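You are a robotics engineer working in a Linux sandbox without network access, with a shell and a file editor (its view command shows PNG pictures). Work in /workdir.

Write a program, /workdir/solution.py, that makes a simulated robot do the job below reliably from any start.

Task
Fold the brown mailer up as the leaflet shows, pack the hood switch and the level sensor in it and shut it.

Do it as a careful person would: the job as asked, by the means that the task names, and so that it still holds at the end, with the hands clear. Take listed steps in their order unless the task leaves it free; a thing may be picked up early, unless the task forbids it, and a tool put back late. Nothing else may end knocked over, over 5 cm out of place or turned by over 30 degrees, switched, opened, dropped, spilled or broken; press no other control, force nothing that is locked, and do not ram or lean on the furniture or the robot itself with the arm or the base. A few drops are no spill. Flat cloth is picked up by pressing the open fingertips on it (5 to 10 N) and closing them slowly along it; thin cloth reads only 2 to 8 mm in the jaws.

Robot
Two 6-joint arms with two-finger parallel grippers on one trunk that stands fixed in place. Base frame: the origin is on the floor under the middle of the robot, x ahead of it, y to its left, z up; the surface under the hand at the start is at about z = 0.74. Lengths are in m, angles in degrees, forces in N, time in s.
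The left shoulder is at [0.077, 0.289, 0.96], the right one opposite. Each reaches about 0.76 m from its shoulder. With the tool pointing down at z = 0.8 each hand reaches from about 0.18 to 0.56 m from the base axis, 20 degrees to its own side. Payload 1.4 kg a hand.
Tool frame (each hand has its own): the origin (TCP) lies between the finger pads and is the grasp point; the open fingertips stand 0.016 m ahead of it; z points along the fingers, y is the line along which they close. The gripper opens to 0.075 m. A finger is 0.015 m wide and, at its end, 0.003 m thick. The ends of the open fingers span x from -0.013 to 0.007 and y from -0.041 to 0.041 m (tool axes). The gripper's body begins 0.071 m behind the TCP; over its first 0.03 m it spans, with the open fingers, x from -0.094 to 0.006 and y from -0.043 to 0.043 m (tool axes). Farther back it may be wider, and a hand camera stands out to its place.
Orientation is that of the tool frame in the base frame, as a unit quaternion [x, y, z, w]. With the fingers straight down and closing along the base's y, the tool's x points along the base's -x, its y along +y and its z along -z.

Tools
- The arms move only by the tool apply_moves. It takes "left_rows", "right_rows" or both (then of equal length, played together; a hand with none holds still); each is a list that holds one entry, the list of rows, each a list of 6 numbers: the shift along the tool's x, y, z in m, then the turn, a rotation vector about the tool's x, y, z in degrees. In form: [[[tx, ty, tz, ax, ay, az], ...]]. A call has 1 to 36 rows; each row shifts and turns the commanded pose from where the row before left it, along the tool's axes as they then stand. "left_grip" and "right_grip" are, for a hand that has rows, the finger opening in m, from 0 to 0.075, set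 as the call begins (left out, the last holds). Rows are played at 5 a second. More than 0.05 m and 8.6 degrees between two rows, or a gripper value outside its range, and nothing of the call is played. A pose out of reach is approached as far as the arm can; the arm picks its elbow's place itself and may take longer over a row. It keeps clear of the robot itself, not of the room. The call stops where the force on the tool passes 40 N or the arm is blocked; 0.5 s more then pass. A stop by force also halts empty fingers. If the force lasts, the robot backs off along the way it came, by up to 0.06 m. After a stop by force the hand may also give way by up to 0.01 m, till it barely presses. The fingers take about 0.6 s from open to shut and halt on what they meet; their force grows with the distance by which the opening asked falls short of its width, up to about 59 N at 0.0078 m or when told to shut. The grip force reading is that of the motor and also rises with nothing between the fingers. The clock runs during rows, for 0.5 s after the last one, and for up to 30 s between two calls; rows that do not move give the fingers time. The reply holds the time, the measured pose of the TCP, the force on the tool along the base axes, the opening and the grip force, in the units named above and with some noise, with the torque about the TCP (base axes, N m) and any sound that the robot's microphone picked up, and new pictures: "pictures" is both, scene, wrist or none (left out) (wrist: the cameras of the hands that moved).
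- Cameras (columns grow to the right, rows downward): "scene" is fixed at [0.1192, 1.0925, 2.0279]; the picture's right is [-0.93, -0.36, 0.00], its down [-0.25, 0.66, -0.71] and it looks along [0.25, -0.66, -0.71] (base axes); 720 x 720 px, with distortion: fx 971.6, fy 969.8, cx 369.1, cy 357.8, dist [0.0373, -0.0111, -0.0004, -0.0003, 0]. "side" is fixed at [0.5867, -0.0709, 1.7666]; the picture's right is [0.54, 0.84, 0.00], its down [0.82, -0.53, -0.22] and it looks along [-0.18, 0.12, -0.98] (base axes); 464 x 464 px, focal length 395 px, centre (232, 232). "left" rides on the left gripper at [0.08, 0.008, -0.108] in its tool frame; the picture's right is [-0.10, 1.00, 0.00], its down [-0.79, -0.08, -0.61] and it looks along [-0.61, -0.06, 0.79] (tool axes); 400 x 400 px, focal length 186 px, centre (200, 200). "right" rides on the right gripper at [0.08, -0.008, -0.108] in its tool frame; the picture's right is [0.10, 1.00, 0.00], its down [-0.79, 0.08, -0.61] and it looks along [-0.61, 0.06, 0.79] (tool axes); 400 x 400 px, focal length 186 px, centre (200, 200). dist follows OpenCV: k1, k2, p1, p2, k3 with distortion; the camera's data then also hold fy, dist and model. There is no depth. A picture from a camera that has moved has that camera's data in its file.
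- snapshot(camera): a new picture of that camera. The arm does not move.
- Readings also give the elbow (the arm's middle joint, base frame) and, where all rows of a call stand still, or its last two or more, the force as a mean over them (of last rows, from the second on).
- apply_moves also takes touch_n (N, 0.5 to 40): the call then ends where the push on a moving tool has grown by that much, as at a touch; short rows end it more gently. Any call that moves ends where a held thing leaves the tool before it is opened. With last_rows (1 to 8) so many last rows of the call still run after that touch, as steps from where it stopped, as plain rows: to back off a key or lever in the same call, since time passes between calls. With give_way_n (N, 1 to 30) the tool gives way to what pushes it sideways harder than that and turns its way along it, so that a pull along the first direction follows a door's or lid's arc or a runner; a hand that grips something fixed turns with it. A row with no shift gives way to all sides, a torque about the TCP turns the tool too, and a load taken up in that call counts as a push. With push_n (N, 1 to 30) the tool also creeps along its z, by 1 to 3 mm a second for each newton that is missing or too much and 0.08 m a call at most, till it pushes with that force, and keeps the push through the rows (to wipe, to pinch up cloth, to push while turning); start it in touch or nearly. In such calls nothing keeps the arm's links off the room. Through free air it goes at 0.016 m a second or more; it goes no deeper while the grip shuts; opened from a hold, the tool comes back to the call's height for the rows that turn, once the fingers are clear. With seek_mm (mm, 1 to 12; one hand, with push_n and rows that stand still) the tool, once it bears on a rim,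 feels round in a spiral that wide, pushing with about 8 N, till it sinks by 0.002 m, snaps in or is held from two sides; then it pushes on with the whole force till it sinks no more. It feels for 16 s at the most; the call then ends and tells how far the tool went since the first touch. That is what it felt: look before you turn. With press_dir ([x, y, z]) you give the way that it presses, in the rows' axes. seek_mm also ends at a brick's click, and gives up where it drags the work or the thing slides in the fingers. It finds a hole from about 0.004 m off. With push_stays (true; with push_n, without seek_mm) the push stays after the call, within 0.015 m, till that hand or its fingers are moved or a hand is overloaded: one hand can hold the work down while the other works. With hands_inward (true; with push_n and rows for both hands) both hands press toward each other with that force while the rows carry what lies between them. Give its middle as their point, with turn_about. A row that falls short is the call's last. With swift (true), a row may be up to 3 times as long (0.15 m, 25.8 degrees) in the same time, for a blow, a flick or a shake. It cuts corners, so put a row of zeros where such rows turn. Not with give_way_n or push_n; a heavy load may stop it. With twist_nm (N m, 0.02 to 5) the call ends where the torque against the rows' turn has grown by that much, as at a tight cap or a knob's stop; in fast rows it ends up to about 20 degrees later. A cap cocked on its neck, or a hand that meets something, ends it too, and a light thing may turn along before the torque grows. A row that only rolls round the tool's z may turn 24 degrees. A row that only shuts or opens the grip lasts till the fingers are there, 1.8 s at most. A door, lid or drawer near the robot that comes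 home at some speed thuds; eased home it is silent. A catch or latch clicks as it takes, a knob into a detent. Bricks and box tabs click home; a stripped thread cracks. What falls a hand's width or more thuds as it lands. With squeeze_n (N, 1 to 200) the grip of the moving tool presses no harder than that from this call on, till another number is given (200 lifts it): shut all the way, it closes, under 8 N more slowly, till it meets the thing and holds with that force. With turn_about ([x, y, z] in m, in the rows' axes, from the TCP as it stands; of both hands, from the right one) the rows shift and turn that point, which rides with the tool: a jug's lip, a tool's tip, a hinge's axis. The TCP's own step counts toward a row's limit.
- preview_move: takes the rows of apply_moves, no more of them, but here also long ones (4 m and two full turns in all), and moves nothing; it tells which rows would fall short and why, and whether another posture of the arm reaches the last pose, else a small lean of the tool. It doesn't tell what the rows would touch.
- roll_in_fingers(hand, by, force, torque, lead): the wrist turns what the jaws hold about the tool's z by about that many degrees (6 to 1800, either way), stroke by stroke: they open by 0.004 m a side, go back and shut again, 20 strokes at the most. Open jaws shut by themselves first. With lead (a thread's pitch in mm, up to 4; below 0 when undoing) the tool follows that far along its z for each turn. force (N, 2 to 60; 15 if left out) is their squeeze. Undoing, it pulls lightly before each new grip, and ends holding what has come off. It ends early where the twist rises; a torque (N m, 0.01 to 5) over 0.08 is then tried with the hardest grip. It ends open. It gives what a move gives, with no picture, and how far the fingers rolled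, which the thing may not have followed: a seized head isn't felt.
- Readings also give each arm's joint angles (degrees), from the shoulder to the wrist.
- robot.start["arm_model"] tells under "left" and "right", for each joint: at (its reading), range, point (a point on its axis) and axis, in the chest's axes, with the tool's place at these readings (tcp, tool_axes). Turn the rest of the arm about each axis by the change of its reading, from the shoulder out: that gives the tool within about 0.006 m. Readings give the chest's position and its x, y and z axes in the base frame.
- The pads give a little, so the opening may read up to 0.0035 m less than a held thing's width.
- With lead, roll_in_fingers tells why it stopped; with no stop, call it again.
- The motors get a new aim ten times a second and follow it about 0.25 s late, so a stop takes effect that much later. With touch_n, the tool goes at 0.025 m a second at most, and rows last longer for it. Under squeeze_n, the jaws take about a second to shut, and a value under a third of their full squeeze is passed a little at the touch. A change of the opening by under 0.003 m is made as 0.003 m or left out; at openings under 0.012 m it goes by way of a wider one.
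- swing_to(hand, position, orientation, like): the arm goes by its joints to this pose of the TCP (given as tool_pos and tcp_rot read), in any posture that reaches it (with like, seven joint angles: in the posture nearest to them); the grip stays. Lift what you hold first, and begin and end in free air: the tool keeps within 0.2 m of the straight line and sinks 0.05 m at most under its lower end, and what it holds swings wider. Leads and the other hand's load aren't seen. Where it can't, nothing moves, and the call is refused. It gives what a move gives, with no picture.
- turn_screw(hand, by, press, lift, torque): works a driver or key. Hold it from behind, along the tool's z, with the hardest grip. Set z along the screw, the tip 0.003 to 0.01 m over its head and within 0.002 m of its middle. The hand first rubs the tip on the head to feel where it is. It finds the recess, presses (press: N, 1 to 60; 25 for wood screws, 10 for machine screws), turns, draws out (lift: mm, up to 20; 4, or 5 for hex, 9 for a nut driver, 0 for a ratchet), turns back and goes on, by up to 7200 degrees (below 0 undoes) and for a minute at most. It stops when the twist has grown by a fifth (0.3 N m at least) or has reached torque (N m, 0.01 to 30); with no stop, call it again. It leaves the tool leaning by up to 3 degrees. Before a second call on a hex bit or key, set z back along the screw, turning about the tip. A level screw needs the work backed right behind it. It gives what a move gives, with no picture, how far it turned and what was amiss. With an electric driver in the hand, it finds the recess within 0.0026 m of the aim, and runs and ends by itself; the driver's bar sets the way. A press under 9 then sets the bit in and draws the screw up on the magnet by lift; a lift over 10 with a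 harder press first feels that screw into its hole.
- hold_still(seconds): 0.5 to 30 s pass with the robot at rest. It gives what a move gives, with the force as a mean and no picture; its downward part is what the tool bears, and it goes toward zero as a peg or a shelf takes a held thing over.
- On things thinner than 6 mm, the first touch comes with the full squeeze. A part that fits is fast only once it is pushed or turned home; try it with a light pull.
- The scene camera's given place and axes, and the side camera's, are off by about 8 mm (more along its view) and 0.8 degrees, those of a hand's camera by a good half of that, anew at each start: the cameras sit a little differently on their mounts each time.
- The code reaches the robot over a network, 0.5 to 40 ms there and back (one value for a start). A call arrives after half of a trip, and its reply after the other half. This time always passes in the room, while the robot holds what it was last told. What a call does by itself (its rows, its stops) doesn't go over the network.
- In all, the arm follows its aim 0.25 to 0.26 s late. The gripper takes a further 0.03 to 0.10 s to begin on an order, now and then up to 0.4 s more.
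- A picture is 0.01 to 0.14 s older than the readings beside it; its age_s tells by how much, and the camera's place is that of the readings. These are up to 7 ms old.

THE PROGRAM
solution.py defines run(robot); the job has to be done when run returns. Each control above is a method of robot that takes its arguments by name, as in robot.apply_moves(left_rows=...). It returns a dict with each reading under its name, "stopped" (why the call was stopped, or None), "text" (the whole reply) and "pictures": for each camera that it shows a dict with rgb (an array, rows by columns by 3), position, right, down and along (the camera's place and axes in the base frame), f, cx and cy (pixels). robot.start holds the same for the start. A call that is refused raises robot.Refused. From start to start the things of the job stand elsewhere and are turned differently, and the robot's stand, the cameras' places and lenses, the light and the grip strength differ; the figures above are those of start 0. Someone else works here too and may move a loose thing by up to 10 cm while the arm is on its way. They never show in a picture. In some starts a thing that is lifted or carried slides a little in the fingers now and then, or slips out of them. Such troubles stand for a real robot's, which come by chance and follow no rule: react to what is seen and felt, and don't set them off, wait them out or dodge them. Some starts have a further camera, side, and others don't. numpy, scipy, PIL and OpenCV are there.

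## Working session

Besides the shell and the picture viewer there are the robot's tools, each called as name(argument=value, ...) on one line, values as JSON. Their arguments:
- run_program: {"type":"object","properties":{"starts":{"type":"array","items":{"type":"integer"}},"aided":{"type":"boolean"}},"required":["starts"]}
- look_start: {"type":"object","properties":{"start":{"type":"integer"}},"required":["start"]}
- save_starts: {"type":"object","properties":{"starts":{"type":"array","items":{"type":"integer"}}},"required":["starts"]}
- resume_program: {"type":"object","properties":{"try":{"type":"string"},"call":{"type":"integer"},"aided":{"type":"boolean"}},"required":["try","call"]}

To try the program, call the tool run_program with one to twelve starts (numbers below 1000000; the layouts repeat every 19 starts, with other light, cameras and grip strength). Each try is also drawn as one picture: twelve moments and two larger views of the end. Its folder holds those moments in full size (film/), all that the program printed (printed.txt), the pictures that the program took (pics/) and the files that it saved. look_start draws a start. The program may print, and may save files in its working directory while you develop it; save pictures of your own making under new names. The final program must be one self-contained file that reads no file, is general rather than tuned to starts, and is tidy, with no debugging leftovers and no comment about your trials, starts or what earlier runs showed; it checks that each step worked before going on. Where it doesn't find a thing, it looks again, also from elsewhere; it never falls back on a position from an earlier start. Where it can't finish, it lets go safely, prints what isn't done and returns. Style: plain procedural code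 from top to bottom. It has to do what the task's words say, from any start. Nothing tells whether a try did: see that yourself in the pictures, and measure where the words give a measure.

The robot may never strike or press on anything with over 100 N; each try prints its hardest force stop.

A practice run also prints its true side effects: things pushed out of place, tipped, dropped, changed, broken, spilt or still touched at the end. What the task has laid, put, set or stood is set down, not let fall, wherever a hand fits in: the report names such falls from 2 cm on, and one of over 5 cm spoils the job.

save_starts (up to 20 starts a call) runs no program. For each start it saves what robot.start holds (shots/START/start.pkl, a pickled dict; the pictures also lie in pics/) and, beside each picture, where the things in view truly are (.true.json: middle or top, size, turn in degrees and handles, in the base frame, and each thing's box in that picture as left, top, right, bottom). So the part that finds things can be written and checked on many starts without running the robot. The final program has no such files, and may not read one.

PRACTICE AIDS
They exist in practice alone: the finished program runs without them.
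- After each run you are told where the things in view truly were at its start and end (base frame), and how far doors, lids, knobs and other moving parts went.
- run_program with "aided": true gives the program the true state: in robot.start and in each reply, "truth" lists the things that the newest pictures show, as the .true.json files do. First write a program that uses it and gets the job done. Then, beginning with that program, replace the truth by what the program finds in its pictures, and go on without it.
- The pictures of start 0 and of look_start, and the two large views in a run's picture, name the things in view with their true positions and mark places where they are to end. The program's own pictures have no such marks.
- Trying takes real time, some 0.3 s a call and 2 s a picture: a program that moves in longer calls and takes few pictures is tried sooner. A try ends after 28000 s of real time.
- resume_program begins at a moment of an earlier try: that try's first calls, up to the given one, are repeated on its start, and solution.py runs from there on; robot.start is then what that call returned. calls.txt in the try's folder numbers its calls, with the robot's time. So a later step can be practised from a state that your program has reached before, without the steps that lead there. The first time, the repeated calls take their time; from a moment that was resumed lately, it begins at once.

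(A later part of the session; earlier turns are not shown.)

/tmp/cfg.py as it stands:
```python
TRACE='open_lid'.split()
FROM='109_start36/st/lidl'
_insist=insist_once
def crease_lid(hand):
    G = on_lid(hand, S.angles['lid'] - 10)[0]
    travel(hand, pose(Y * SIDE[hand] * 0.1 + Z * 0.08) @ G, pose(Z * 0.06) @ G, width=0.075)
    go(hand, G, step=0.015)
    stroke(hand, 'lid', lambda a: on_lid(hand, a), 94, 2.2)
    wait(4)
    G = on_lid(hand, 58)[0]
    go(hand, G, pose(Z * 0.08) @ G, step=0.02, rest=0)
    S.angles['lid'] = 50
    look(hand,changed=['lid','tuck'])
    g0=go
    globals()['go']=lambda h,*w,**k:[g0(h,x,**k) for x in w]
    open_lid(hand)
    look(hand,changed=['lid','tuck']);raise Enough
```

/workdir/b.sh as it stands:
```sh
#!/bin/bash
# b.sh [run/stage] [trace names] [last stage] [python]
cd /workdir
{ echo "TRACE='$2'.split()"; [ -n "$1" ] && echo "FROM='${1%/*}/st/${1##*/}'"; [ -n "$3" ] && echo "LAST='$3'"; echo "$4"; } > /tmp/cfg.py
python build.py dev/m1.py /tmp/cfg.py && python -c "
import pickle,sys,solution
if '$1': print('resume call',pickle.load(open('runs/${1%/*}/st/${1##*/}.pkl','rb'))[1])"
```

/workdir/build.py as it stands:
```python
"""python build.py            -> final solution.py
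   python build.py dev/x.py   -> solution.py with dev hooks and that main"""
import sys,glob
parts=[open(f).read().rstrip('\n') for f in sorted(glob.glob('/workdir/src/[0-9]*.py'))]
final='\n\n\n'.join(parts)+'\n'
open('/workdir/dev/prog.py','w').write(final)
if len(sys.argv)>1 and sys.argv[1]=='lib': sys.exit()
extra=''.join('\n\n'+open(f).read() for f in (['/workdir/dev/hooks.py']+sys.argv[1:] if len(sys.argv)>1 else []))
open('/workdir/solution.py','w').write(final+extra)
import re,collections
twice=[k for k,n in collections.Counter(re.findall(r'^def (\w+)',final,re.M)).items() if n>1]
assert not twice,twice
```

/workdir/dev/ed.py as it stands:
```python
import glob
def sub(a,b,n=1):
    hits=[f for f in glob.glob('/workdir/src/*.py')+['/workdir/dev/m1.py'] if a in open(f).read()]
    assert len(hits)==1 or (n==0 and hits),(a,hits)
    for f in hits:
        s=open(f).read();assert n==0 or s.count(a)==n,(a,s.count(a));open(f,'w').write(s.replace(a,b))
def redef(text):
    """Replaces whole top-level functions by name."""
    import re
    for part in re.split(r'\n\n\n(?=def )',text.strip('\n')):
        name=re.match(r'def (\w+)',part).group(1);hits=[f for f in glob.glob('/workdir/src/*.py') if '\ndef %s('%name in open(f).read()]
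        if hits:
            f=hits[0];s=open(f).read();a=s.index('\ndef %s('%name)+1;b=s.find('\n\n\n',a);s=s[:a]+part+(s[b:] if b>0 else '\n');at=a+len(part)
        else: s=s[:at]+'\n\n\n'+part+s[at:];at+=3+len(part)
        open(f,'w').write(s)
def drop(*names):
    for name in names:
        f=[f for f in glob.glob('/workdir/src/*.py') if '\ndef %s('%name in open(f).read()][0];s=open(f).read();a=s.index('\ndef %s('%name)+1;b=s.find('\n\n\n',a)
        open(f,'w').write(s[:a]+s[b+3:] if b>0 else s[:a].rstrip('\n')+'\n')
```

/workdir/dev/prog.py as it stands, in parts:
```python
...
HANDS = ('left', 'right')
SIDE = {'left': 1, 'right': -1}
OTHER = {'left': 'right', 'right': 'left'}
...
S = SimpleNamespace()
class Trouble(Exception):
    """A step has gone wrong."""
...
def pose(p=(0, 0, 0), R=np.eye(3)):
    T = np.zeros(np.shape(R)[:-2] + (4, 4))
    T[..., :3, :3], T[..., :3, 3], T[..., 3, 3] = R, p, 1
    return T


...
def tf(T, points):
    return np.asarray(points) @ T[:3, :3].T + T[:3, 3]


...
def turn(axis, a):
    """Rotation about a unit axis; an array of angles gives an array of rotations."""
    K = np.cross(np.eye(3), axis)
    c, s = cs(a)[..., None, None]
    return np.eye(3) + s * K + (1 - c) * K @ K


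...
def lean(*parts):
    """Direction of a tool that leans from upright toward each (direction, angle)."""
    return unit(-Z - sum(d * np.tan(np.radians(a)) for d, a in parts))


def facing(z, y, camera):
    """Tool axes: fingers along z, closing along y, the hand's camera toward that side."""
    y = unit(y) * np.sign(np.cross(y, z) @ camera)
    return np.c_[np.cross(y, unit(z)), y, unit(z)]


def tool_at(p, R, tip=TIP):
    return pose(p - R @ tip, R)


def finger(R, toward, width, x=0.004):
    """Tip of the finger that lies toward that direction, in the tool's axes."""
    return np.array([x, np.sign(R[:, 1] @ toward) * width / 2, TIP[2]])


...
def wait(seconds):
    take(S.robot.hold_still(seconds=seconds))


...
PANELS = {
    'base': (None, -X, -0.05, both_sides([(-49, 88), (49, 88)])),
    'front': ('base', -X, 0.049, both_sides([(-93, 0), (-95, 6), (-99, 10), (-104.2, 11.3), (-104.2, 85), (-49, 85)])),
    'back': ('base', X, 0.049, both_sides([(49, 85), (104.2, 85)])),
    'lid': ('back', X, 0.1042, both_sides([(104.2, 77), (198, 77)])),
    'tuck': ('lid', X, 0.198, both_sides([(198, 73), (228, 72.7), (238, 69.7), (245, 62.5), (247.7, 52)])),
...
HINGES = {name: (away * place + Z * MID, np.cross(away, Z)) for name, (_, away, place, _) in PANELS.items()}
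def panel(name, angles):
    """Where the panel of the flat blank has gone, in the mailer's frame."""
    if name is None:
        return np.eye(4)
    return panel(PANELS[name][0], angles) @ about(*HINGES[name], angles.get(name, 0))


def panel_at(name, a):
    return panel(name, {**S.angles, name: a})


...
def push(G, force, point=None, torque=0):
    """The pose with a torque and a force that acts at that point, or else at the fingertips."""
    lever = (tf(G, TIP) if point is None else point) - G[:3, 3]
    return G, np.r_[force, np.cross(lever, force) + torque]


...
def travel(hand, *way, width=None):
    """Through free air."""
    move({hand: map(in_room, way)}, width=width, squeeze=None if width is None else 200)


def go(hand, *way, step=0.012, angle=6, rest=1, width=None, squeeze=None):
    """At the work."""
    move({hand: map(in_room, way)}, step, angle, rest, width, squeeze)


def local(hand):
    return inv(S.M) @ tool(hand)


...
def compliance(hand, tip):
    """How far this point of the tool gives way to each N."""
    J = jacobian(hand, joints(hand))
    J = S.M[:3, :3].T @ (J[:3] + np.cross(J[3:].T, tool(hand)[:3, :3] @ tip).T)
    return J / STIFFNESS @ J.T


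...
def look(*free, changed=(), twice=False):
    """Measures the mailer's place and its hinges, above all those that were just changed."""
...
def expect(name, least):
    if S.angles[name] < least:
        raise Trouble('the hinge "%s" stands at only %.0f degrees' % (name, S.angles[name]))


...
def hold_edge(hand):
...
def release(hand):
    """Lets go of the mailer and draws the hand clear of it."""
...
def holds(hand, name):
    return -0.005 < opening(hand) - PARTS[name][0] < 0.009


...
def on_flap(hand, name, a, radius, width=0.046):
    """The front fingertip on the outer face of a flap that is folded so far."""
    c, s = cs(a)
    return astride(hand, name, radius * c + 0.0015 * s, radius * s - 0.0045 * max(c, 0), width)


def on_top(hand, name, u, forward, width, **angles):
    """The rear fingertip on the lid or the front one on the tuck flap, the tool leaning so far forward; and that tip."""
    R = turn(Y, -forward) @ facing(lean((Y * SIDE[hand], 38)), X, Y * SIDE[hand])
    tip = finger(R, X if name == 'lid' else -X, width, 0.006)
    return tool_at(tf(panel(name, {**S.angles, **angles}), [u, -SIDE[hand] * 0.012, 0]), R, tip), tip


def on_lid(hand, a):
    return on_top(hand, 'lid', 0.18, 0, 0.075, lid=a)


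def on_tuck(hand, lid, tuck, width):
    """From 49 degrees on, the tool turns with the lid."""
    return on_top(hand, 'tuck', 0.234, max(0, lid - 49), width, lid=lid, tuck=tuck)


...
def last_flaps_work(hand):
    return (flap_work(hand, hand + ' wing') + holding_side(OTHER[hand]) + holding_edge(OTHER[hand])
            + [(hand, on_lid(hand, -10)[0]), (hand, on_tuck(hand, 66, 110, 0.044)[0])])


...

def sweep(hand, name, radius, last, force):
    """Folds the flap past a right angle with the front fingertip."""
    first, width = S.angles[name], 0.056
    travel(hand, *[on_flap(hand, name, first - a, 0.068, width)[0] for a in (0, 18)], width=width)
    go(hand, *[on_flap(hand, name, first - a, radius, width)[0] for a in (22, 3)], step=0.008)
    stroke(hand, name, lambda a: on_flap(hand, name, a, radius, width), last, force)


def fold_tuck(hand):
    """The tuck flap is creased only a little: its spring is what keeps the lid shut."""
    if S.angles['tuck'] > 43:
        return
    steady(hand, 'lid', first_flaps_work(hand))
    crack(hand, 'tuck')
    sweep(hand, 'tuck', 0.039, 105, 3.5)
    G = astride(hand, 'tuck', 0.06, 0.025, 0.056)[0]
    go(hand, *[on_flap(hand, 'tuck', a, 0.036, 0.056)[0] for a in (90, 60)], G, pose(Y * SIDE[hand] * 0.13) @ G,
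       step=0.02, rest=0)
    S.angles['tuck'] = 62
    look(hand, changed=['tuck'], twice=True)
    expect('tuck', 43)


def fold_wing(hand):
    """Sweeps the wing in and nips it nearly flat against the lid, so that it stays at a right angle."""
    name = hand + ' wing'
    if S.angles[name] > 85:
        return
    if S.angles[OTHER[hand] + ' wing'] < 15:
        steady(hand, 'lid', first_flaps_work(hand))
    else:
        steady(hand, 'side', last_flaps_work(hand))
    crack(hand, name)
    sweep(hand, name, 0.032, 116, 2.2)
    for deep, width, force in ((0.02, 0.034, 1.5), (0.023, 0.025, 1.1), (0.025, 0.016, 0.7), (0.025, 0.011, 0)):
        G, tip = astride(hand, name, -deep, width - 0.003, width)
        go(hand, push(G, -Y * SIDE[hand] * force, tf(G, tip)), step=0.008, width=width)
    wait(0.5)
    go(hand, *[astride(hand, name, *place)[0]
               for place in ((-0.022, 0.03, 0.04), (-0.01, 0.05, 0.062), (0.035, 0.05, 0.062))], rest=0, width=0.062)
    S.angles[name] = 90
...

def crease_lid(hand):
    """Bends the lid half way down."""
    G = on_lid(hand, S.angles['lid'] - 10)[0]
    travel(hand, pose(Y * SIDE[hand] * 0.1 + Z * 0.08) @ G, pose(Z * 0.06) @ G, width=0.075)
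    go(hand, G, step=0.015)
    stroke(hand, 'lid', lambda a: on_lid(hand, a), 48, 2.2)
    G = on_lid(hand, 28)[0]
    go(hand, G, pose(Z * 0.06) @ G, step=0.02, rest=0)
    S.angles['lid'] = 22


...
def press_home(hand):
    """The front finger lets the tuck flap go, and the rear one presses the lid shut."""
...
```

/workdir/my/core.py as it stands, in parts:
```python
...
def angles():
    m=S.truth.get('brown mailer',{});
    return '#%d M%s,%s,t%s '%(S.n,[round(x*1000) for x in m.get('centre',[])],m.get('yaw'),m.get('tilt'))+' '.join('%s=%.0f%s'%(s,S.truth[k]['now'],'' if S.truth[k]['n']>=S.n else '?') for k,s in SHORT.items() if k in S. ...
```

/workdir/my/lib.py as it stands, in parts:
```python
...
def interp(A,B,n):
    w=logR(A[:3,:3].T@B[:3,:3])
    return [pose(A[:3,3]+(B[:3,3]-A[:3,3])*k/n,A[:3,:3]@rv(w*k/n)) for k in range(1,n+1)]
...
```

```bash
cd /workdir && PYTHONPATH=dev python - <<'E'
from ed import *
drop('crease_lid','on_lid','stroke')
redef('''def sweep(hand, name, radius, last, force):
    """Folds the flap with a fingertip that pushes harder where it falls behind and never strains toward the edge."""
    first, width, extra, nearer = S.angles[name], 0.056, 0, 0
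    travel(hand, *[on_flap(hand, name, first - a, 0.068, width)[0] for a in (0, 18)], width=width)
    go(hand, *[on_flap(hand, name, first - a, radius, width)[0] for a in (22, 3)], step=0.008)
    for a in np.arange(last, first + 8, -12)[::-1]:
        (G, tip), R = on_flap(hand, name, a, radius, width), panel_at(name, a)[:3, :3]
        way, outward, point = R[:, 2], R @ PANELS[name][1], tf(G, tip)
        wrench = push(G, way * (force * min(1, (a - first) / 30) + extra), point)[1]
        go(hand, (pose(-outward * nearer) @ G, wrench), step=0.008)
        lag = point - tf(local(hand), tip)
        extra += 0.6 * way @ lag / (way @ compliance(hand, tip) @ way)
        nearer = 0.7 * abs(outward @ lag)


def on_top(hand, name, u, forward, width, **angles):
    """The rear fingertip on the lid or the front one on the tuck flap; and that tip."""
    R = above(hand, forward)
    tip = finger(R, X if name == 'lid' else -X, width, 0.006)
    return tool_at(tf(panel(name, {**S.angles, **angles}), [u, -SIDE[hand] * 0.012, 0]), R, tip), tip


def open_lid(hand):
    """The back of the shut fingers scoops up the tuck flap's edge and bends the lid upright again."""
    hinge = tf(panel('back', S.angles), HINGES['lid'][0])
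    way = [tool_at(hinge + turn(Y, -a) @ Z * radius, above(hand, 30))
           for a, radius in [(65, 0.19), (82, 0.15)] + [(a, 0.116) for a in np.linspace(80, -16, 7)]]
    travel(hand, pose(Y * SIDE[hand] * 0.14) @ way[0], *way[:2], width=0)
    go(hand, *way[2:])
    go(hand, way[-3], pose(Z * 0.05) @ way[-3], step=0.02, rest=0)
    S.angles['lid'] = 0


def fold_under(hand):
    """A fingertip on the tuck flap first bends the lid down; as that resists, the flap folds in under it."""
    first, rest = S.angles['lid'], np.clip(S.angles['tuck'], 42, 70)
    low = np.clip(109 - rest, 50, 64)
    G = on_tuck(hand, first, rest - 8, 0.07)[0]
    travel(hand, pose(Y * SIDE[hand] * 0.1 + Z * 0.05) @ G, pose(Z * 0.035) @ G, width=0.07)
    go(hand, G, rest=0)
    for lid, tuck, width in ((first + 15, rest + 5, 0.07), (low - 18, rest + 10, 0.07), (low - 4, rest + 15, 0.07),
                             (low, rest / 2 + 53, 0.07), (low / 2 + 25, 92, 0.06), (47, 101, 0.05)):
        G, tip = on_tuck(hand, lid, tuck, width)
        go(hand, push(G, tuck_force(lid, tuck, rest), tf(G, tip)), step=0.007, width=width)


def tuck_force(lid, tuck, rest=56):
    return turn(Y, -lid - tuck) @ -X * 0.05 * min(tuck - rest, 50)


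def lead_in(hand):
    """The jaws hold the lid and the tuck flap as a wedge, and turn that till the flap is behind the front wall."""
    offset = np.zeros(3)
    for lid in (46, 49, 52, 55, 59, 63, 66, 66, 66):
        G, tip = on_tuck(hand, lid, 108, 0.044)
        front = push(G, tuck_force(lid, 108), tf(G, tip))[1]
        rear = push(G, panel_at('lid', lid)[:3, 2] * np.interp(lid, [46, 55], [0, 1.5]), tf(G, tip * [1, -1, 1]))[1]
        go(hand, (pose(offset) @ G, front + rear), step=0.005, rest=2, width=0.044)
        reached = tf(local(hand), tip)
        if reached[2] < 0.064:
            return
        offset += 0.5 * (tf(G, tip) - reached) * (X + Z)
    raise Trouble('a flap has caught on a wall')


def shut_lid(hand):
    if S.angles['lid'] > 80:
        return
    if any(S.holds.values()):
        release(OTHER[hand])
        look(*HANDS)
    hold_edge(OTHER[hand])
    if S.angles['lid'] > 20:
        open_lid(hand)
    look(hand)
    fold_under(hand)
    lead_in(hand)
    press_home(hand)
    release(OTHER[hand])
    S.angles.update(lid=90, tuck=90)
    wait(4)
    look(*HANDS, changed=['lid'])
    expect('lid', 80)
''')
sub('def on_top(','''def above(hand, forward):
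    """Tool axes that close along the mailer's x and lean to the hand's own side and so far toward the front."""
    return turn(Y, -forward) @ facing(lean((Y * SIDE[hand], 38)), X, Y * SIDE[hand])


def on_top(''')
sub("[(hand, on_lid(hand, -10)[0]), (hand, on_tuck(hand, 66, 110, 0.044)[0])]","[(hand, on_tuck(hand, *angles, 0.05)[0]) for angles in ((0, 40), (66, 108))]")
sub("if S.angles['tuck'] > 43:","if S.angles['tuck'] > 45:")
sub("expect('tuck', 43)","expect('tuck', 45)")
E
./b.sh 109_start36/lidl "lead_in fold_under" "" "
_fu=fold_under
def fold_under(hand):
    global fold_under
    _fu(hand)
    fold_under=_fu
    print('spoil')
    go(hand,on_tuck(hand,50,60,.07)[0],pose(Z*.04)@on_tuck(hand,50,60,.07)[0],width=.07)
    go(hand,*[push(on_top(hand,'lid',.18,0,.075,lid=a)[0],-Z*f) for a,f in((0,0),(30,0),(60,1),(75,2),(90,6))],width=.075)
    wait(3)
    go(hand,pose(Z*.1)@local(hand));raise Trouble('test')
"
```

```text
resume call 506
```

resume_program(try="109_start36", call=506, aided=true)

```text
start 36: the program ran to its end; ended at 1187 s after 278 calls; force stops 0; side effects: none; picture: runs/116_start36/film.png
truly, at the start (base frame, m): brown mailer middle [0.246, 0.059, 0.741], turned -80.0 degrees; hood switch middle [0.269, 0.34, 0.748], turned -92.0 degrees; brown mailer inside top [0.25, 0.059, 0.743], turned -80.0 degrees; level sensor middle [0.395, -0.221, 0.748], turned -101.0 degrees; brown mailer right back ear middle [0.338, -0.033, 0.741], turned to 0.0 degrees (shut 90.0, open 0.0); brown mailer right wall top middle [0.271, -0.086, 0.741], turned to -0.0 degrees (shut 90.0, open 0.0); brown mailer right inner wall middle [0.277, -0.116, 0.741], turned to -0.0 degrees (shut 90.0, open 0.0); brown mailer right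 outer wall middle [0.266, -0.056, 0.741], turned to -0.0 degrees (shut 90.0, open 0.0); brown mailer right lid wing middle [0.412, -0.011, 0.741], turned to 0.0 degrees (shut 90.0, open 0.0); brown mailer right front ear middle [0.19, -0.059, 0.741], turned to -0.0 degrees (shut 90.0, open 0.0); brown mailer back wall middle [0.322, 0.072, 0.741], turned to -0.0 degrees (shut 90.0, open 0.0); brown mailer left back ear middle [0.302, 0.176, 0.741], turned to 0.0 degrees (shut 90.0, open 0.0); brown mailer left lid wing middle [0.379, 0.18, 0.741], turned to 0.0 degrees (shut 90.0, open 0.0); brown mailer lid middle [0.395, 0.085, 0.741], turned to -0.0 degrees (shut 90.0, open 0.0); brown mailer left wall top middle [0.221, 0.203, 0.741], turned to -0.0 degrees (shut 90.0, open 0.0); brown mailer left inner wall middle [0.216, 0.233, 0.741], turned to -0.0 degrees (shut 90.0, open 0.0)
truly, at the end (base frame, m): brown mailer middle [0.305, -0.064, 0.741], turned -47.0 degrees; hood switch middle [0.279, -0.046, 0.751], turned -136.0 degrees; brown mailer inside top [0.308, -0.061, 0.743], turned -47.0 degrees; level sensor middle [0.321, -0.095, 0.751], turned 14.0 degrees; brown mailer left lid wing middle [0.266, 0.005, 0.838], turned to 89.9 degrees (shut 90.0, open 0.0); brown mailer tuck flap middle [0.308, -0.062, 0.897], turned to 55.9 degrees (shut 90.0, open 0.0); brown mailer left wall top middle [0.247, -0.001, 0.797], turned to 87.5 degrees (shut 90.0, open 0.0); brown mailer lid middle [0.332, -0.039, 0.843], turned to 12.9 degrees (shut 90.0, open 0.0); brown mailer left outer wall middle [0.245, 0.001, 0.769], turned to 89.5 degrees (shut 90.0, open 0.0); brown mailer left inner wall middle [0.25, -0.004, 0.77], turned to 91.8 degrees (shut 90.0,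 open 0.0); brown mailer right lid wing middle [0.371, -0.108, 0.838], turned to 90.9 degrees (shut 90.0, open 0.0); brown mailer right wall top middle [0.364, -0.126, 0.796], turned to 94.3 degrees (shut 90.0, open 0.0); brown mailer right outer wall middle [0.366, -0.129, 0.769], turned to 89.5 degrees (shut 90.0, open 0.0); brown mailer right inner wall middle [0.361, -0.123, 0.769], turned to 84.9 degrees (shut 90.0, open 0.0); brown mailer back wall middle [0.341, -0.031, 0.769], turned to 90.8 degrees (shut 90.0, open 0.0); brown mailer front wall middle [0.269, -0.097, 0.769], turned to 89.6 degrees (shut 90.0, open 0.0)
truly, parts that move: brown mailer right back ear turns from 90 (shut) to 0 (open) degrees: 0 at the start, 0 to 91.2 on the way, 89.6 at the end; brown mailer right wall top turns from 90 (shut) to 0 (open) degrees: -0 at the start, -0 to 94.5 on the way, 94.3 at the end; brown mailer right inner wall turns from 90 (shut) to 0 (open) degrees: -0 at the start, -0 to 89.1 on the way, 84.9 at the end; brown mailer right outer wall turns from 90 (shut) to 0 (open) degrees: -0 at the start, -0 to 90.5 on the way, 89.5 at the end; brown mailer right lid wing turns from 90 (shut) to 0 (open) degrees: 0 at the start, 0 to 91 on the way, 90.9 at the end; brown mailer right front ear turns from 90 (shut) to 0 (open) degrees: -0 at the start, -0 to 90.2 on the way, 90.1 at the end; brown mailer back wall turns from 90 (shut) to 0 (open) degrees: -0 at the start, -0 to 91.4 on the way, 90.8 at the end; brown mailer left back ear turns from 90 (shut) to 0 (open) degrees: 0 at the start, 0 to 0 on the way, 0 at the end
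trying again, since test
trying again, since a flap has caught on a wall
trying again, since a flap has caught on a wall
trying again, since a flap has caught on a wall
Not done: shutting the mailer, since the hinge "lid" stands at only 11 degrees.
```

```bash
cd /workdir; cut -c1-200 runs/116_start36/log.txt
```

```text
-- lidl 506
#512 787s  0.81 [391 -43 13] e[-2 -0 0.1] rw=91/88
#518 796s  0.84 [390 -37 13] e[-0 1 -0.1] rw=91/86 rt=94/91 ri=85/89
  #520 l [22 -15 206] [92 -16 206] L38 w70.0/0 F -9 10 -5 
  #522 l [23 -11 175] [93 -11 174] L37 w70.0/0 F 8 -9 2 
  #524 l [-5 -14 160] [65 -13 161] L37 w70.0/0 F 9 -8 2  B=91 lid=10 tuck=67
  #526 l [-30 -14 128] [40 -13 131] L38 w70.0/1 F 8 -7 1  lid=6 tuck=57
  #528 l [-35 -19 110] [35 -19 114] L40 w70.0/1 F 3 0 6  lid=12
  #530 l [-30 -20 100] [39 -18 109] L40 w70.0/1 F 8 -7 1  lid=10
  #532 l [-24 -18 94] [36 -16 102] L40 w60.4/2 F -1 4 5  lid=14
  #534 l [-10 -18 98] [39 -17 103] L39 w48.8/4 F -5 7 2  lid=10 tuck=59
spoil
  #536 l [-38 -11 145] [31 -15 147] L38 w69.6/1 F 2 1 -6  tuck=56
  #538 l [-78 -14 79] [-4 -19 86] L39 w75.2/2 F -3 7 21  lid=59 tuck=52
  #541 l [-78 -13 179] [-3 -19 186] L39 w74.8/0 F -1 0 -4  lid=33 tuck=55
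trying again, since test
#555 837s lid,tuck,lid,tuck 0.87 [383 -36 17] e[0 0 -0.0] rw=91/85 ri=85/89
#564 861s  0.86 [383 -35 17] e[1 1 -0.1] lid=-4/-5 tuck=44/46 rw=91/86 ri=85/89
  #566 l [38 -16 215] [107 -18 216] L38 w69.6/0 F -8 9 -4 
  #568 l [43 -11 181] [112 -10 181] L38 w69.6/0 F 1 -1 4 
  #570 l [6 -13 168] [75 -13 168] L38 w69.6/0 F 9 -8 1  lid=10 tuck=55
  #572 l [-50 -15 121] [20 -15 122] L39 w69.6/0 F 7 -8 1  B=91 lid=35 tuck=73
  #574 l [-50 -18 98] [19 -17 114] L41 w70.0/1 F 5 -7 0  lid=28 tuck=57
  #576 l [-38 -18 83] [28 -16 104] L43 w70.0/1 F 3 0 6  lid=22
  #578 l [-23 -17 87] [35 -14 100] L41 w60.0/0 F -4 8 2  lid=18 tuck=61
  #580 l [-9 -16 98] [41 -15 102] L39 w50.4/2 F -4 7 0  lid=10
  #582 l [-2 -17 100] [43 -19 105] L39 w44.8/6 F 3 -2 6  lid=6 tuck=64
  #584 l [-6 -18 99] [38 -19 106] L41 w45.2/9 F 9 -7 5  lid=10
  #586 l [-13 -20 93] [32 -20 104] L42 w46.0/13 F 7 1 13  lid=16 tuck=61
  #588 l [-17 -20 87] [27 -20 101] L44 w46.4/22 F 6 4 13  lid=21
  #590 l [-21 -20 80] [21 -20 99] L46 w46.4/23 F 8 -2 11  lid=27
  #592 l [-26 -21 75] [15 -20 98] L49 w46.8/24 F 10 0 12  lid=34 tuck=56
  #594 l [-30 -22 71] [10 -21 96] L51 w46.8/24 F 9 0 13  lid=39 tuck=52
  #596 l [-32 -22 69] [8 -21 94] L51 w47.2/28 F 7 7 15  lid=41 tuck=48
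  #598 l [-35 -23 68] [5 -22 93] L52 w47.2/25 F 6 4 16  lid=44 tuck=43
trying again, since a flap has caught on a wall
#612 928s lid,tuck,lid,tuck 0.86 [374 -36 22] e[-0 -0 -0.0] lid=17/17 tuck=56/56 ri=85/89
#618 942s  0.82 [374 -35 22] e[-0 0 -0.1] rw=91/86 ri=85/89
  #620 l [-15 -13 196] [54 -14 196] L38 w69.6/0 F -5 10 -4 
  #622 l [-13 -14 162] [56 -14 162] L38 w69.6/0 F 0 -2 4 
  #624 l [-37 -14 138] [33 -14 138] L38 w69.6/0 F 6 -8 2  lid=31 tuck=62
  #626 l [-40 -14 131] [30 -14 131] L38 w69.6/1 F 1 0 6  lid=34 tuck=67
  #628 l [-55 -15 104] [15 -15 104] L38 w70.0/1 F 0 0 6  lid=37 tuck=74
  #630 l [-48 -17 94] [22 -17 100] L39 w69.6/1 F 0 -1 5  lid=33 tuck=75
  #632 l [-32 -17 96] [29 -17 102] L40 w60.8/4 F -2 3 6  lid=24 tuck=92
  #635 l [-9 -18 101] [40 -17 105] L40 w49.6/5 F -3 9 3  lid=9 tuck=109
  #638 l [2 -18 100] [46 -17 105] L40 w44.0/50 F 5 1 8  lid=3 tuck=119
  #640 l [-5 -20 91] [41 -20 97] L41 w45.6/10 F 7 1 7  lid=8 tuck=115
  #642 l [-8 -21 87] [37 -21 97] L43 w45.6/15 F 10 -7 1  lid=13
  #644 l [-12 -20 82] [32 -20 95] L44 w45.6/16 F 11 -3 5  lid=17
  #646 l [-14 -20 77] [29 -21 93] L46 w46.0/15 F 10 -3 8  lid=22
  #648 l [-16 -21 72] [26 -21 92] L48 w46.0/16 F 12 -4 8  lid=26
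  #650 l [-17 -21 68] [23 -21 90] L50 w46.0/16 F 12 -4 9  lid=29
  #652 l [-18 -21 67] [22 -21 90] L51 w46.4/18 F 13 -1 10 
  #654 l [-19 -21 66] [21 -21 89] L51 w46.4/19 F 12 0 12  lid=32
trying again, since a flap has caught on a wall
#668 1008s lid,tuck,lid,tuck 0.85 [353 -30 28] e[-0 1 -0.2] lid=16/15 tuck=70/69
#674 1022s  0.84 [353 -29 28] e[0 2 0.1]
  #676 l [-13 -9 190] [56 -9 190] L38 w69.6/0 F -2 9 -3 
  #678 l [-13 -11 155] [57 -10 155] L37 w69.6/0 F 1 -1 5 
  #680 l [-34 -13 130] [35 -12 130] L38 w69.6/0 F 2 0 5  lid=29 tuck=78
  #682 l [-36 -14 125] [34 -13 125] L38 w69.6/0 F 1 0 6  lid=31 tuck=82
  #684 l [-39 -15 101] [31 -13 103] L39 w70.0/0 F 3 0 4  lid=23 tuck=71
  #686 l [-40 -16 95] [29 -15 98] L39 w70.0/2 F 2 0 7  lid=26
  #689 l [-23 -18 94] [36 -17 99] L40 w58.8/5 F 3 3 6  lid=15 tuck=89
  #691 l [-10 -17 95] [41 -16 100] L40 w51.2/7 F 1 8 2  lid=8 tuck=99
  #693 l [0 -17 95] [47 -17 101] L40 w46.8/21 F 1 10 2  lid=3 tuck=105
  #695 l [-3 -17 93] [43 -17 99] L40 w46.4/21 F 6 2 10  lid=5
  #697 l [-7 -18 87] [38 -18 98] L42 w46.8/22 F 8 1 9  lid=10
  #699 l [-12 -18 82] [33 -18 96] L44 w47.2/23 F 10 -1 9  lid=15
  #701 l [-14 -19 78] [30 -19 95] L47 w47.2/25 F 10 -2 10  lid=20
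  #703 l [-16 -19 73] [26 -19 93] L49 w47.2/25 F 10 -3 11  lid=24
  #705 l [-17 -20 69] [24 -19 92] L51 w47.2/25 F 9 2 14  lid=28
  #707 l [-17 -20 67] [23 -20 91] L52 w47.2/26 F 8 5 16 
  #709 l [-17 -20 65] [23 -20 90] L52 w47.6/27 F 9 10 18  lid=31
trying again, since a flap has caught on a wall
#722 1085s lid,tuck,lid,tuck 0.86 [333 -40 39] e[-0 1 -0.1] lid=17/17 tuck=71/68 ri=85/89
#728 1099s  0.83 [333 -38 39] e[1 -0 0.2] ri=85/89
  #730 l [-10 -14 189] [60 -12 189] L37 w70.0/0 F 0 8 -3 
  #732 l [-15 -9 153] [55 -9 153] L37 w70.0/0 F 1 -1 5 
  #734 l [-36 -13 129] [34 -13 128] L38 w70.0/0 F 2 0 5  lid=29 tuck=79
  #736 l [-36 -14 125] [34 -14 125] L38 w70.0/0 F 1 0 4  tuck=84
  #738 l [-37 -15 99] [33 -13 102] L38 w70.0/0 F 2 -2 4  lid=22 tuck=71
  #740 l [-39 -15 94] [31 -14 97] L39 w70.4/1 F 3 0 6  lid=25
  #743 l [-23 -16 93] [36 -15 99] L39 w59.2/5 F 4 10 4  lid=16 tuck=87
  #746 l [-8 -16 92] [42 -16 97] L39 w50.8/5 F 2 0 6  lid=7 tuck=96
  #748 l [1 -16 92] [47 -16 97] L39 w46.8/22 F 1 0 10  lid=3 tuck=102
  #750 l [-2 -16 91] [44 -16 97] L40 w46.8/21 F 7 2 10  lid=4
  #752 l [-6 -17 86] [40 -17 96] L41 w47.2/23 F 9 10 9  lid=10
  #754 l [-10 -17 81] [35 -17 96] L43 w47.2/24 F 11 12 8  lid=15
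  #756 l [-12 -17 76] [32 -17 94] L44 w47.2/24 F 10 12 10  lid=20
  #758 l [-13 -16 70] [29 -17 92] L46 w47.2/25 F 10 14 12  lid=25
  #760 l [-14 -16 65] [27 -18 90] L47 w47.2/25 F 10 15 13  lid=30
  #762 l [-13 -16 62] [26 -18 88] L48 w47.2/24 F 7 14 17 
#775 1174s lid 0.82 [305 -64 43] e[-0 0 -0.6] lid=13/11 tuck=56/89 ri=85/89
the right hand is hindered: the right hand cannot reach a pose
the right hand is hindered: the right hand cannot reach a pose
Not done: shutting the mailer, since the hinge "lid" stands at only 11 degrees.
```

```bash
cd /workdir && wc -l src/*.py && cat src/75_lid.py && cat src/90_run.py
```

```text
  110 src/00_maths.py
  254 src/10_arm.py
   64 src/20_model.py
  274 src/30_sight.py
   55 src/40_calibrate.py
   80 src/45_room.py
   60 src/50_work.py
   98 src/52_look.py
   90 src/53_hold.py
   99 src/55_plan.py
  177 src/60_walls.py
  184 src/65_sides.py
  154 src/70_parts.py
  194 src/75_lid.py
   80 src/90_run.py
 1973 total
# ---------------------------------------------------------------- the lid

def flap_grasp(hand, name, a):
    u, v, outward = (0.214, 0.025, 38) if name == 'tuck' else (0.15, 0.094, 55)
    return panel_at(name, a) @ tool_at(np.array([u, SIDE[hand] * v, MID]), over_lid(hand, outward), TIP * Z)


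def astride(hand, name, beyond, inside, width):
    """The open jaws over a flap's hinge, the front fingertip so far beyond it and inside the lid; and that tip."""
    tuck = name == 'tuck'
    R = over_lid(hand, 38 if tuck else 74)
    tip = finger(R, Z, width, 0.004 * tuck)
    hinge = HINGES[name][0] + (Y * SIDE[hand] * 0.03 if tuck else X * 0.15)
    return panel('lid', S.angles) @ tool_at(hinge + PANELS[name][1] * beyond + Z * inside, R, tip), tip


def on_flap(hand, name, a, radius, width=0.046):
    """The front fingertip on the outer face of a flap that is folded so far."""
    c, s = cs(a)
    return astride(hand, name, radius * c + 0.0015 * s, radius * s - 0.0045 * max(c, 0), width)


def above(hand, forward):
    """Tool axes that close along the mailer's x and lean to the hand's own side and so far toward the front."""
    return turn(Y, -forward) @ facing(lean((Y * SIDE[hand], 38)), X, Y * SIDE[hand])


def on_top(hand, name, u, forward, width, **angles):
    """The rear fingertip on the lid or the front one on the tuck flap; and that tip."""
    R = above(hand, forward)
    tip = finger(R, X if name == 'lid' else -X, width, 0.006)
    return tool_at(tf(panel(name, {**S.angles, **angles}), [u, -SIDE[hand] * 0.012, 0]), R, tip), tip


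def on_tuck(hand, lid, tuck, width):
    """From 49 degrees on, the tool turns with the lid."""
    return on_top(hand, 'tuck', 0.234, max(0, lid - 49), width, lid=lid, tuck=tuck)


def flap_work(hand, name):
    return [(hand, flap_grasp(hand, name, a)) for a in (0, 55)] + [
        (hand, on_flap(hand, name, a, 0.04)[0]) for a in (0, 170)]


def first_flaps_work(hand):
    return flap_work(hand, 'tuck') + flap_work(hand, hand + ' wing') + holding(OTHER[hand]) + holding_side(hand)


def last_flaps_work(hand):
    return (flap_work(hand, hand + ' wing') + holding_side(OTHER[hand]) + holding_edge(OTHER[hand])
            + [(hand, on_tuck(hand, *angles, 0.05)[0]) for angles in ((0, 40), (66, 108))])


def crack(hand, name):
    """Takes the flap by its faces and bends it through the first stiffness of its crease."""
    first = S.angles[name]
    if first > 15:
        return
    G = flap_grasp(hand, name, first)
    torque = panel('lid', S.angles)[:3, :3] @ HINGES[name][1] * (0.18 if name == 'tuck' else 0.1)
    travel(hand, pose(Y * SIDE[hand] * 0.04) @ drawn_back(G, 0.07), drawn_back(G, 0.055), width=0.04)
    go(hand, G, step=0.015)
    pinch(hand, name)
    go(hand, *[push(flap_grasp(hand, name, a), 0 * Z, torque=torque) for a in np.linspace(first, 55, 10)[1:]], angle=8)
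    go(hand, *[flap_grasp(hand, name, a) for a in (47, 38, 30)], angle=8.4, rest=0)
    let_go(hand, 0.025, 1)
    go(hand, drawn_back(flap_grasp(hand, name, 30), 0.06), step=0.025, rest=0)
    S.angles[name] = 25
    look(hand, changed=[name])
    expect(name, 15)


def sweep(hand, name, radius, last, force):
    """Folds the flap with a fingertip that pushes harder where it falls behind and never strains toward the edge."""
    first, width, extra, nearer = S.angles[name], 0.056, 0, 0
    travel(hand, *[on_flap(hand, name, first - a, 0.068, width)[0] for a in (0, 18)], width=width)
    go(hand, *[on_flap(hand, name, first - a, radius, width)[0] for a in (22, 3)], step=0.008)
    for a in np.arange(last, first + 8, -12)[::-1]:
        (G, tip), R = on_flap(hand, name, a, radius, width), panel_at(name, a)[:3, :3]
        way, outward, point = R[:, 2], R @ PANELS[name][1], tf(G, tip)
        wrench = push(G, way * (force * min(1, (a - first) / 30) + extra), point)[1]
        go(hand, (pose(-outward * nearer) @ G, wrench), step=0.008)
        lag = point - tf(local(hand), tip)
        extra += 0.6 * way @ lag / (way @ compliance(hand, tip) @ way)
        nearer = 0.7 * abs(outward @ lag)


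def fold_tuck(hand):
    """The tuck flap is creased only a little: its spring is what keeps the lid shut."""
    if S.angles['tuck'] > 45:
        return
    steady(hand, 'lid', first_flaps_work(hand))
    crack(hand, 'tuck')
    sweep(hand, 'tuck', 0.039, 105, 3.5)
    G = astride(hand, 'tuck', 0.06, 0.025, 0.056)[0]
    go(hand, *[on_flap(hand, 'tuck', a, 0.036, 0.056)[0] for a in (90, 60)], G, pose(Y * SIDE[hand] * 0.13) @ G,
       step=0.02, rest=0)
    S.angles['tuck'] = 62
    look(hand, changed=['tuck'], twice=True)
    expect('tuck', 45)


def fold_wing(hand):
    """Sweeps the wing in and nips it nearly flat against the lid, so that it stays at a right angle."""
    name = hand + ' wing'
    if S.angles[name] > 85:
        return
    if S.angles[OTHER[hand] + ' wing'] < 15:
        steady(hand, 'lid', first_flaps_work(hand))
    else:
        steady(hand, 'side', last_flaps_work(hand))
    crack(hand, name)
    sweep(hand, name, 0.032, 116, 2.2)
    for deep, width, force in ((0.02, 0.034, 1.5), (0.023, 0.025, 1.1), (0.025, 0.016, 0.7), (0.025, 0.011, 0)):
        G, tip = astride(hand, name, -deep, width - 0.003, width)
        go(hand, push(G, -Y * SIDE[hand] * force, tf(G, tip)), step=0.008, width=width)
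    wait(0.5)
    go(hand, *[astride(hand, name, *place)[0]
               for place in ((-0.022, 0.03, 0.04), (-0.01, 0.05, 0.062), (0.035, 0.05, 0.062))], rest=0, width=0.062)
    S.angles[name] = 90
    look(hand, changed=[name], twice=True)
    expect(name, 85)


def open_lid(hand):
    """The back of the shut fingers scoops up the tuck flap's edge and bends the lid upright again."""
    hinge = tf(panel('back', S.angles), HINGES['lid'][0])
    way = [tool_at(hinge + turn(Y, -a) @ Z * radius, above(hand, 30))
           for a, radius in [(65, 0.19), (82, 0.15)] + [(a, 0.116) for a in np.linspace(80, -16, 7)]]
    travel(hand, pose(Y * SIDE[hand] * 0.14) @ way[0], *way[:2], width=0)
    go(hand, *way[2:])
    go(hand, way[-3], pose(Z * 0.05) @ way[-3], step=0.02, rest=0)
    S.angles['lid'] = 0


def fold_under(hand):
    """A fingertip on the tuck flap first bends the lid down; as that resists, the flap folds in under it."""
    first, rest = S.angles['lid'], np.clip(S.angles['tuck'], 42, 70)
    low = np.clip(109 - rest, 50, 64)
    G = on_tuck(hand, first, rest - 8, 0.07)[0]
    travel(hand, pose(Y * SIDE[hand] * 0.1 + Z * 0.05) @ G, pose(Z * 0.035) @ G, width=0.07)
    go(hand, G, rest=0)
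    for lid, tuck, width in ((first + 15, rest + 5, 0.07), (low - 18, rest + 10, 0.07), (low - 4, rest + 15, 0.07),
                             (low, rest / 2 + 53, 0.07), (low / 2 + 25, 92, 0.06), (47, 101, 0.05)):
        G, tip = on_tuck(hand, lid, tuck, width)
        go(hand, push(G, tuck_force(lid, tuck, rest), tf(G, tip)), step=0.007, width=width)


def tuck_force(lid, tuck, rest=56):
    return turn(Y, -lid - tuck) @ -X * 0.05 * min(tuck - rest, 50)


def lead_in(hand):
    """The jaws hold the lid and the tuck flap as a wedge, and turn that till the flap is behind the front wall."""
    offset = np.zeros(3)
    for lid in (46, 49, 52, 55, 59, 63, 66, 66, 66):
        G, tip = on_tuck(hand, lid, 108, 0.044)
        front = push(G, tuck_force(lid, 108), tf(G, tip))[1]
        rear = push(G, panel_at('lid', lid)[:3, 2] * np.interp(lid, [46, 55], [0, 1.5]), tf(G, tip * [1, -1, 1]))[1]
        go(hand, (pose(offset) @ G, front + rear), step=0.005, rest=2, width=0.044)
        reached = tf(local(hand), tip)
        if reached[2] < 0.064:
            return
        offset += 0.5 * (tf(G, tip) - reached) * (X + Z)
    raise Trouble('a flap has caught on a wall')


def press_home(hand):
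    """The front finger lets the tuck flap go, and the rear one presses the lid shut."""
    for a, forward, width, force in ((71, 8, 0.048, 4), (78, 0, 0.06, 5), (90, -8, 0.06, 6), (90, -8, 0.06, 14)):
        G, tip = on_top(hand, 'lid', 0.157, forward, width, lid=a)
        go(hand, push(G, panel_at('lid', a)[:3, 2] * force, tf(G, tip)), step=0.005, rest=2, width=width)
    wait(5)
    go(hand, G, pose(Z * 0.01) @ G, pose(Z * 0.06) @ G)


def shut_lid(hand):
    if S.angles['lid'] > 80:
        return
    if any(S.holds.values()):
        release(OTHER[hand])
        look(*HANDS)
    hold_edge(OTHER[hand])
    if S.angles['lid'] > 20:
        open_lid(hand)
    look(hand)
    fold_under(hand)
    lead_in(hand)
    press_home(hand)
    release(OTHER[hand])
    S.angles.update(lid=90, tuck=90)
    wait(4)
    look(*HANDS, changed=['lid'])
    expect('lid', 80)
# ---------------------------------------------------------------- the job

def back_off(hand):
    """Sets down or lets go of whatever the hand has, and draws the hand clear."""
    T = tool(hand)
    if S.holds[hand] == 'part':
        S.holds[hand] = None
        move({hand: [pose(Z * (TABLE + 0.006 - tf(T, TIP)[2])) @ T]}, 0.012, rest=1)
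    if S.holds[hand]:
        release(hand)
    else:
        T = tool(hand)
        move({hand: [T]})
        let_go(hand, opening(hand) + 0.02)
        if T[2, 3] < TABLE + 0.2:
            move({hand: [pose(Z * 0.01) @ drawn_back(T, 0.035), pose(Z * 0.06) @ drawn_back(T, 0.05)]}, 0.02)
    restate(hand)


def clear_hands():
    for hand in sorted(HANDS, key=lambda hand: S.holds[hand] in ('lid', 'side', 'edge')):
        for way_out in (back_off, back_off, park):
            try:
                way_out(hand)
                break
            except Trouble as trouble:
                print('the %s hand is hindered: %s' % (hand, trouble))


def insist(step, *what, hinges=()):
    """Does a step; if that fails, the hands back off, look how the mailer and these hinges stand, and try again."""
    for tries_left in (4, 3, 2, 1, 0):
        try:
            if tries_left < 4 and step is not survey:
                S.angles['base'] = 0
                look(*HANDS, changed=2 * list(hinges), twice=True)
            return step(*what)
        except Trouble as trouble:
            if not tries_left:
                raise
            print('trying again, since', trouble)
            clear_hands()


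def fold_mailer():
    for name in PARTS:
        insist(set_aside, name)
    first = insist(lay_out)
    insist(raise_back, first, hinges=['back', first + ' back ear'])
    insist(raise_front, first, hinges=['back', 'front', first + ' front ear'])
    for hand in (first, OTHER[first]):
        insist(fold_ears, hand, hinges=[hand + ' front ear', hand + ' back ear'])
    for hand in (OTHER[first], first):
        insist(fold_side, hand, hinges=side_hinges(hand))


def shut_mailer():
    first = OTHER[nearer_hand(S.M[:3, 3])]
    insist(fold_tuck, first, hinges=['lid', 'tuck'])
    for hand in (first, OTHER[first]):
        insist(fold_wing, hand, hinges=['lid', hand + ' wing'])
    insist(shut_lid, OTHER[first], hinges=['lid', 'tuck'])


def run(robot):
    begin(robot)
    undone = ['folding the mailer'] + ['packing the ' + name for name in PARTS] + ['shutting the mailer']
    try:
        insist(survey)
        fold_mailer()
        undone.pop(0)
        S.packed = np.zeros(0)
        for name in PARTS:
            insist(pack, name)
            undone.pop(0)
        shut_mailer()
        print('The mailer is folded, packed and shut.')
    except Trouble as trouble:
        clear_hands()
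        print('Not done: %s, since %s.' % (', '.join(undone), trouble))
```

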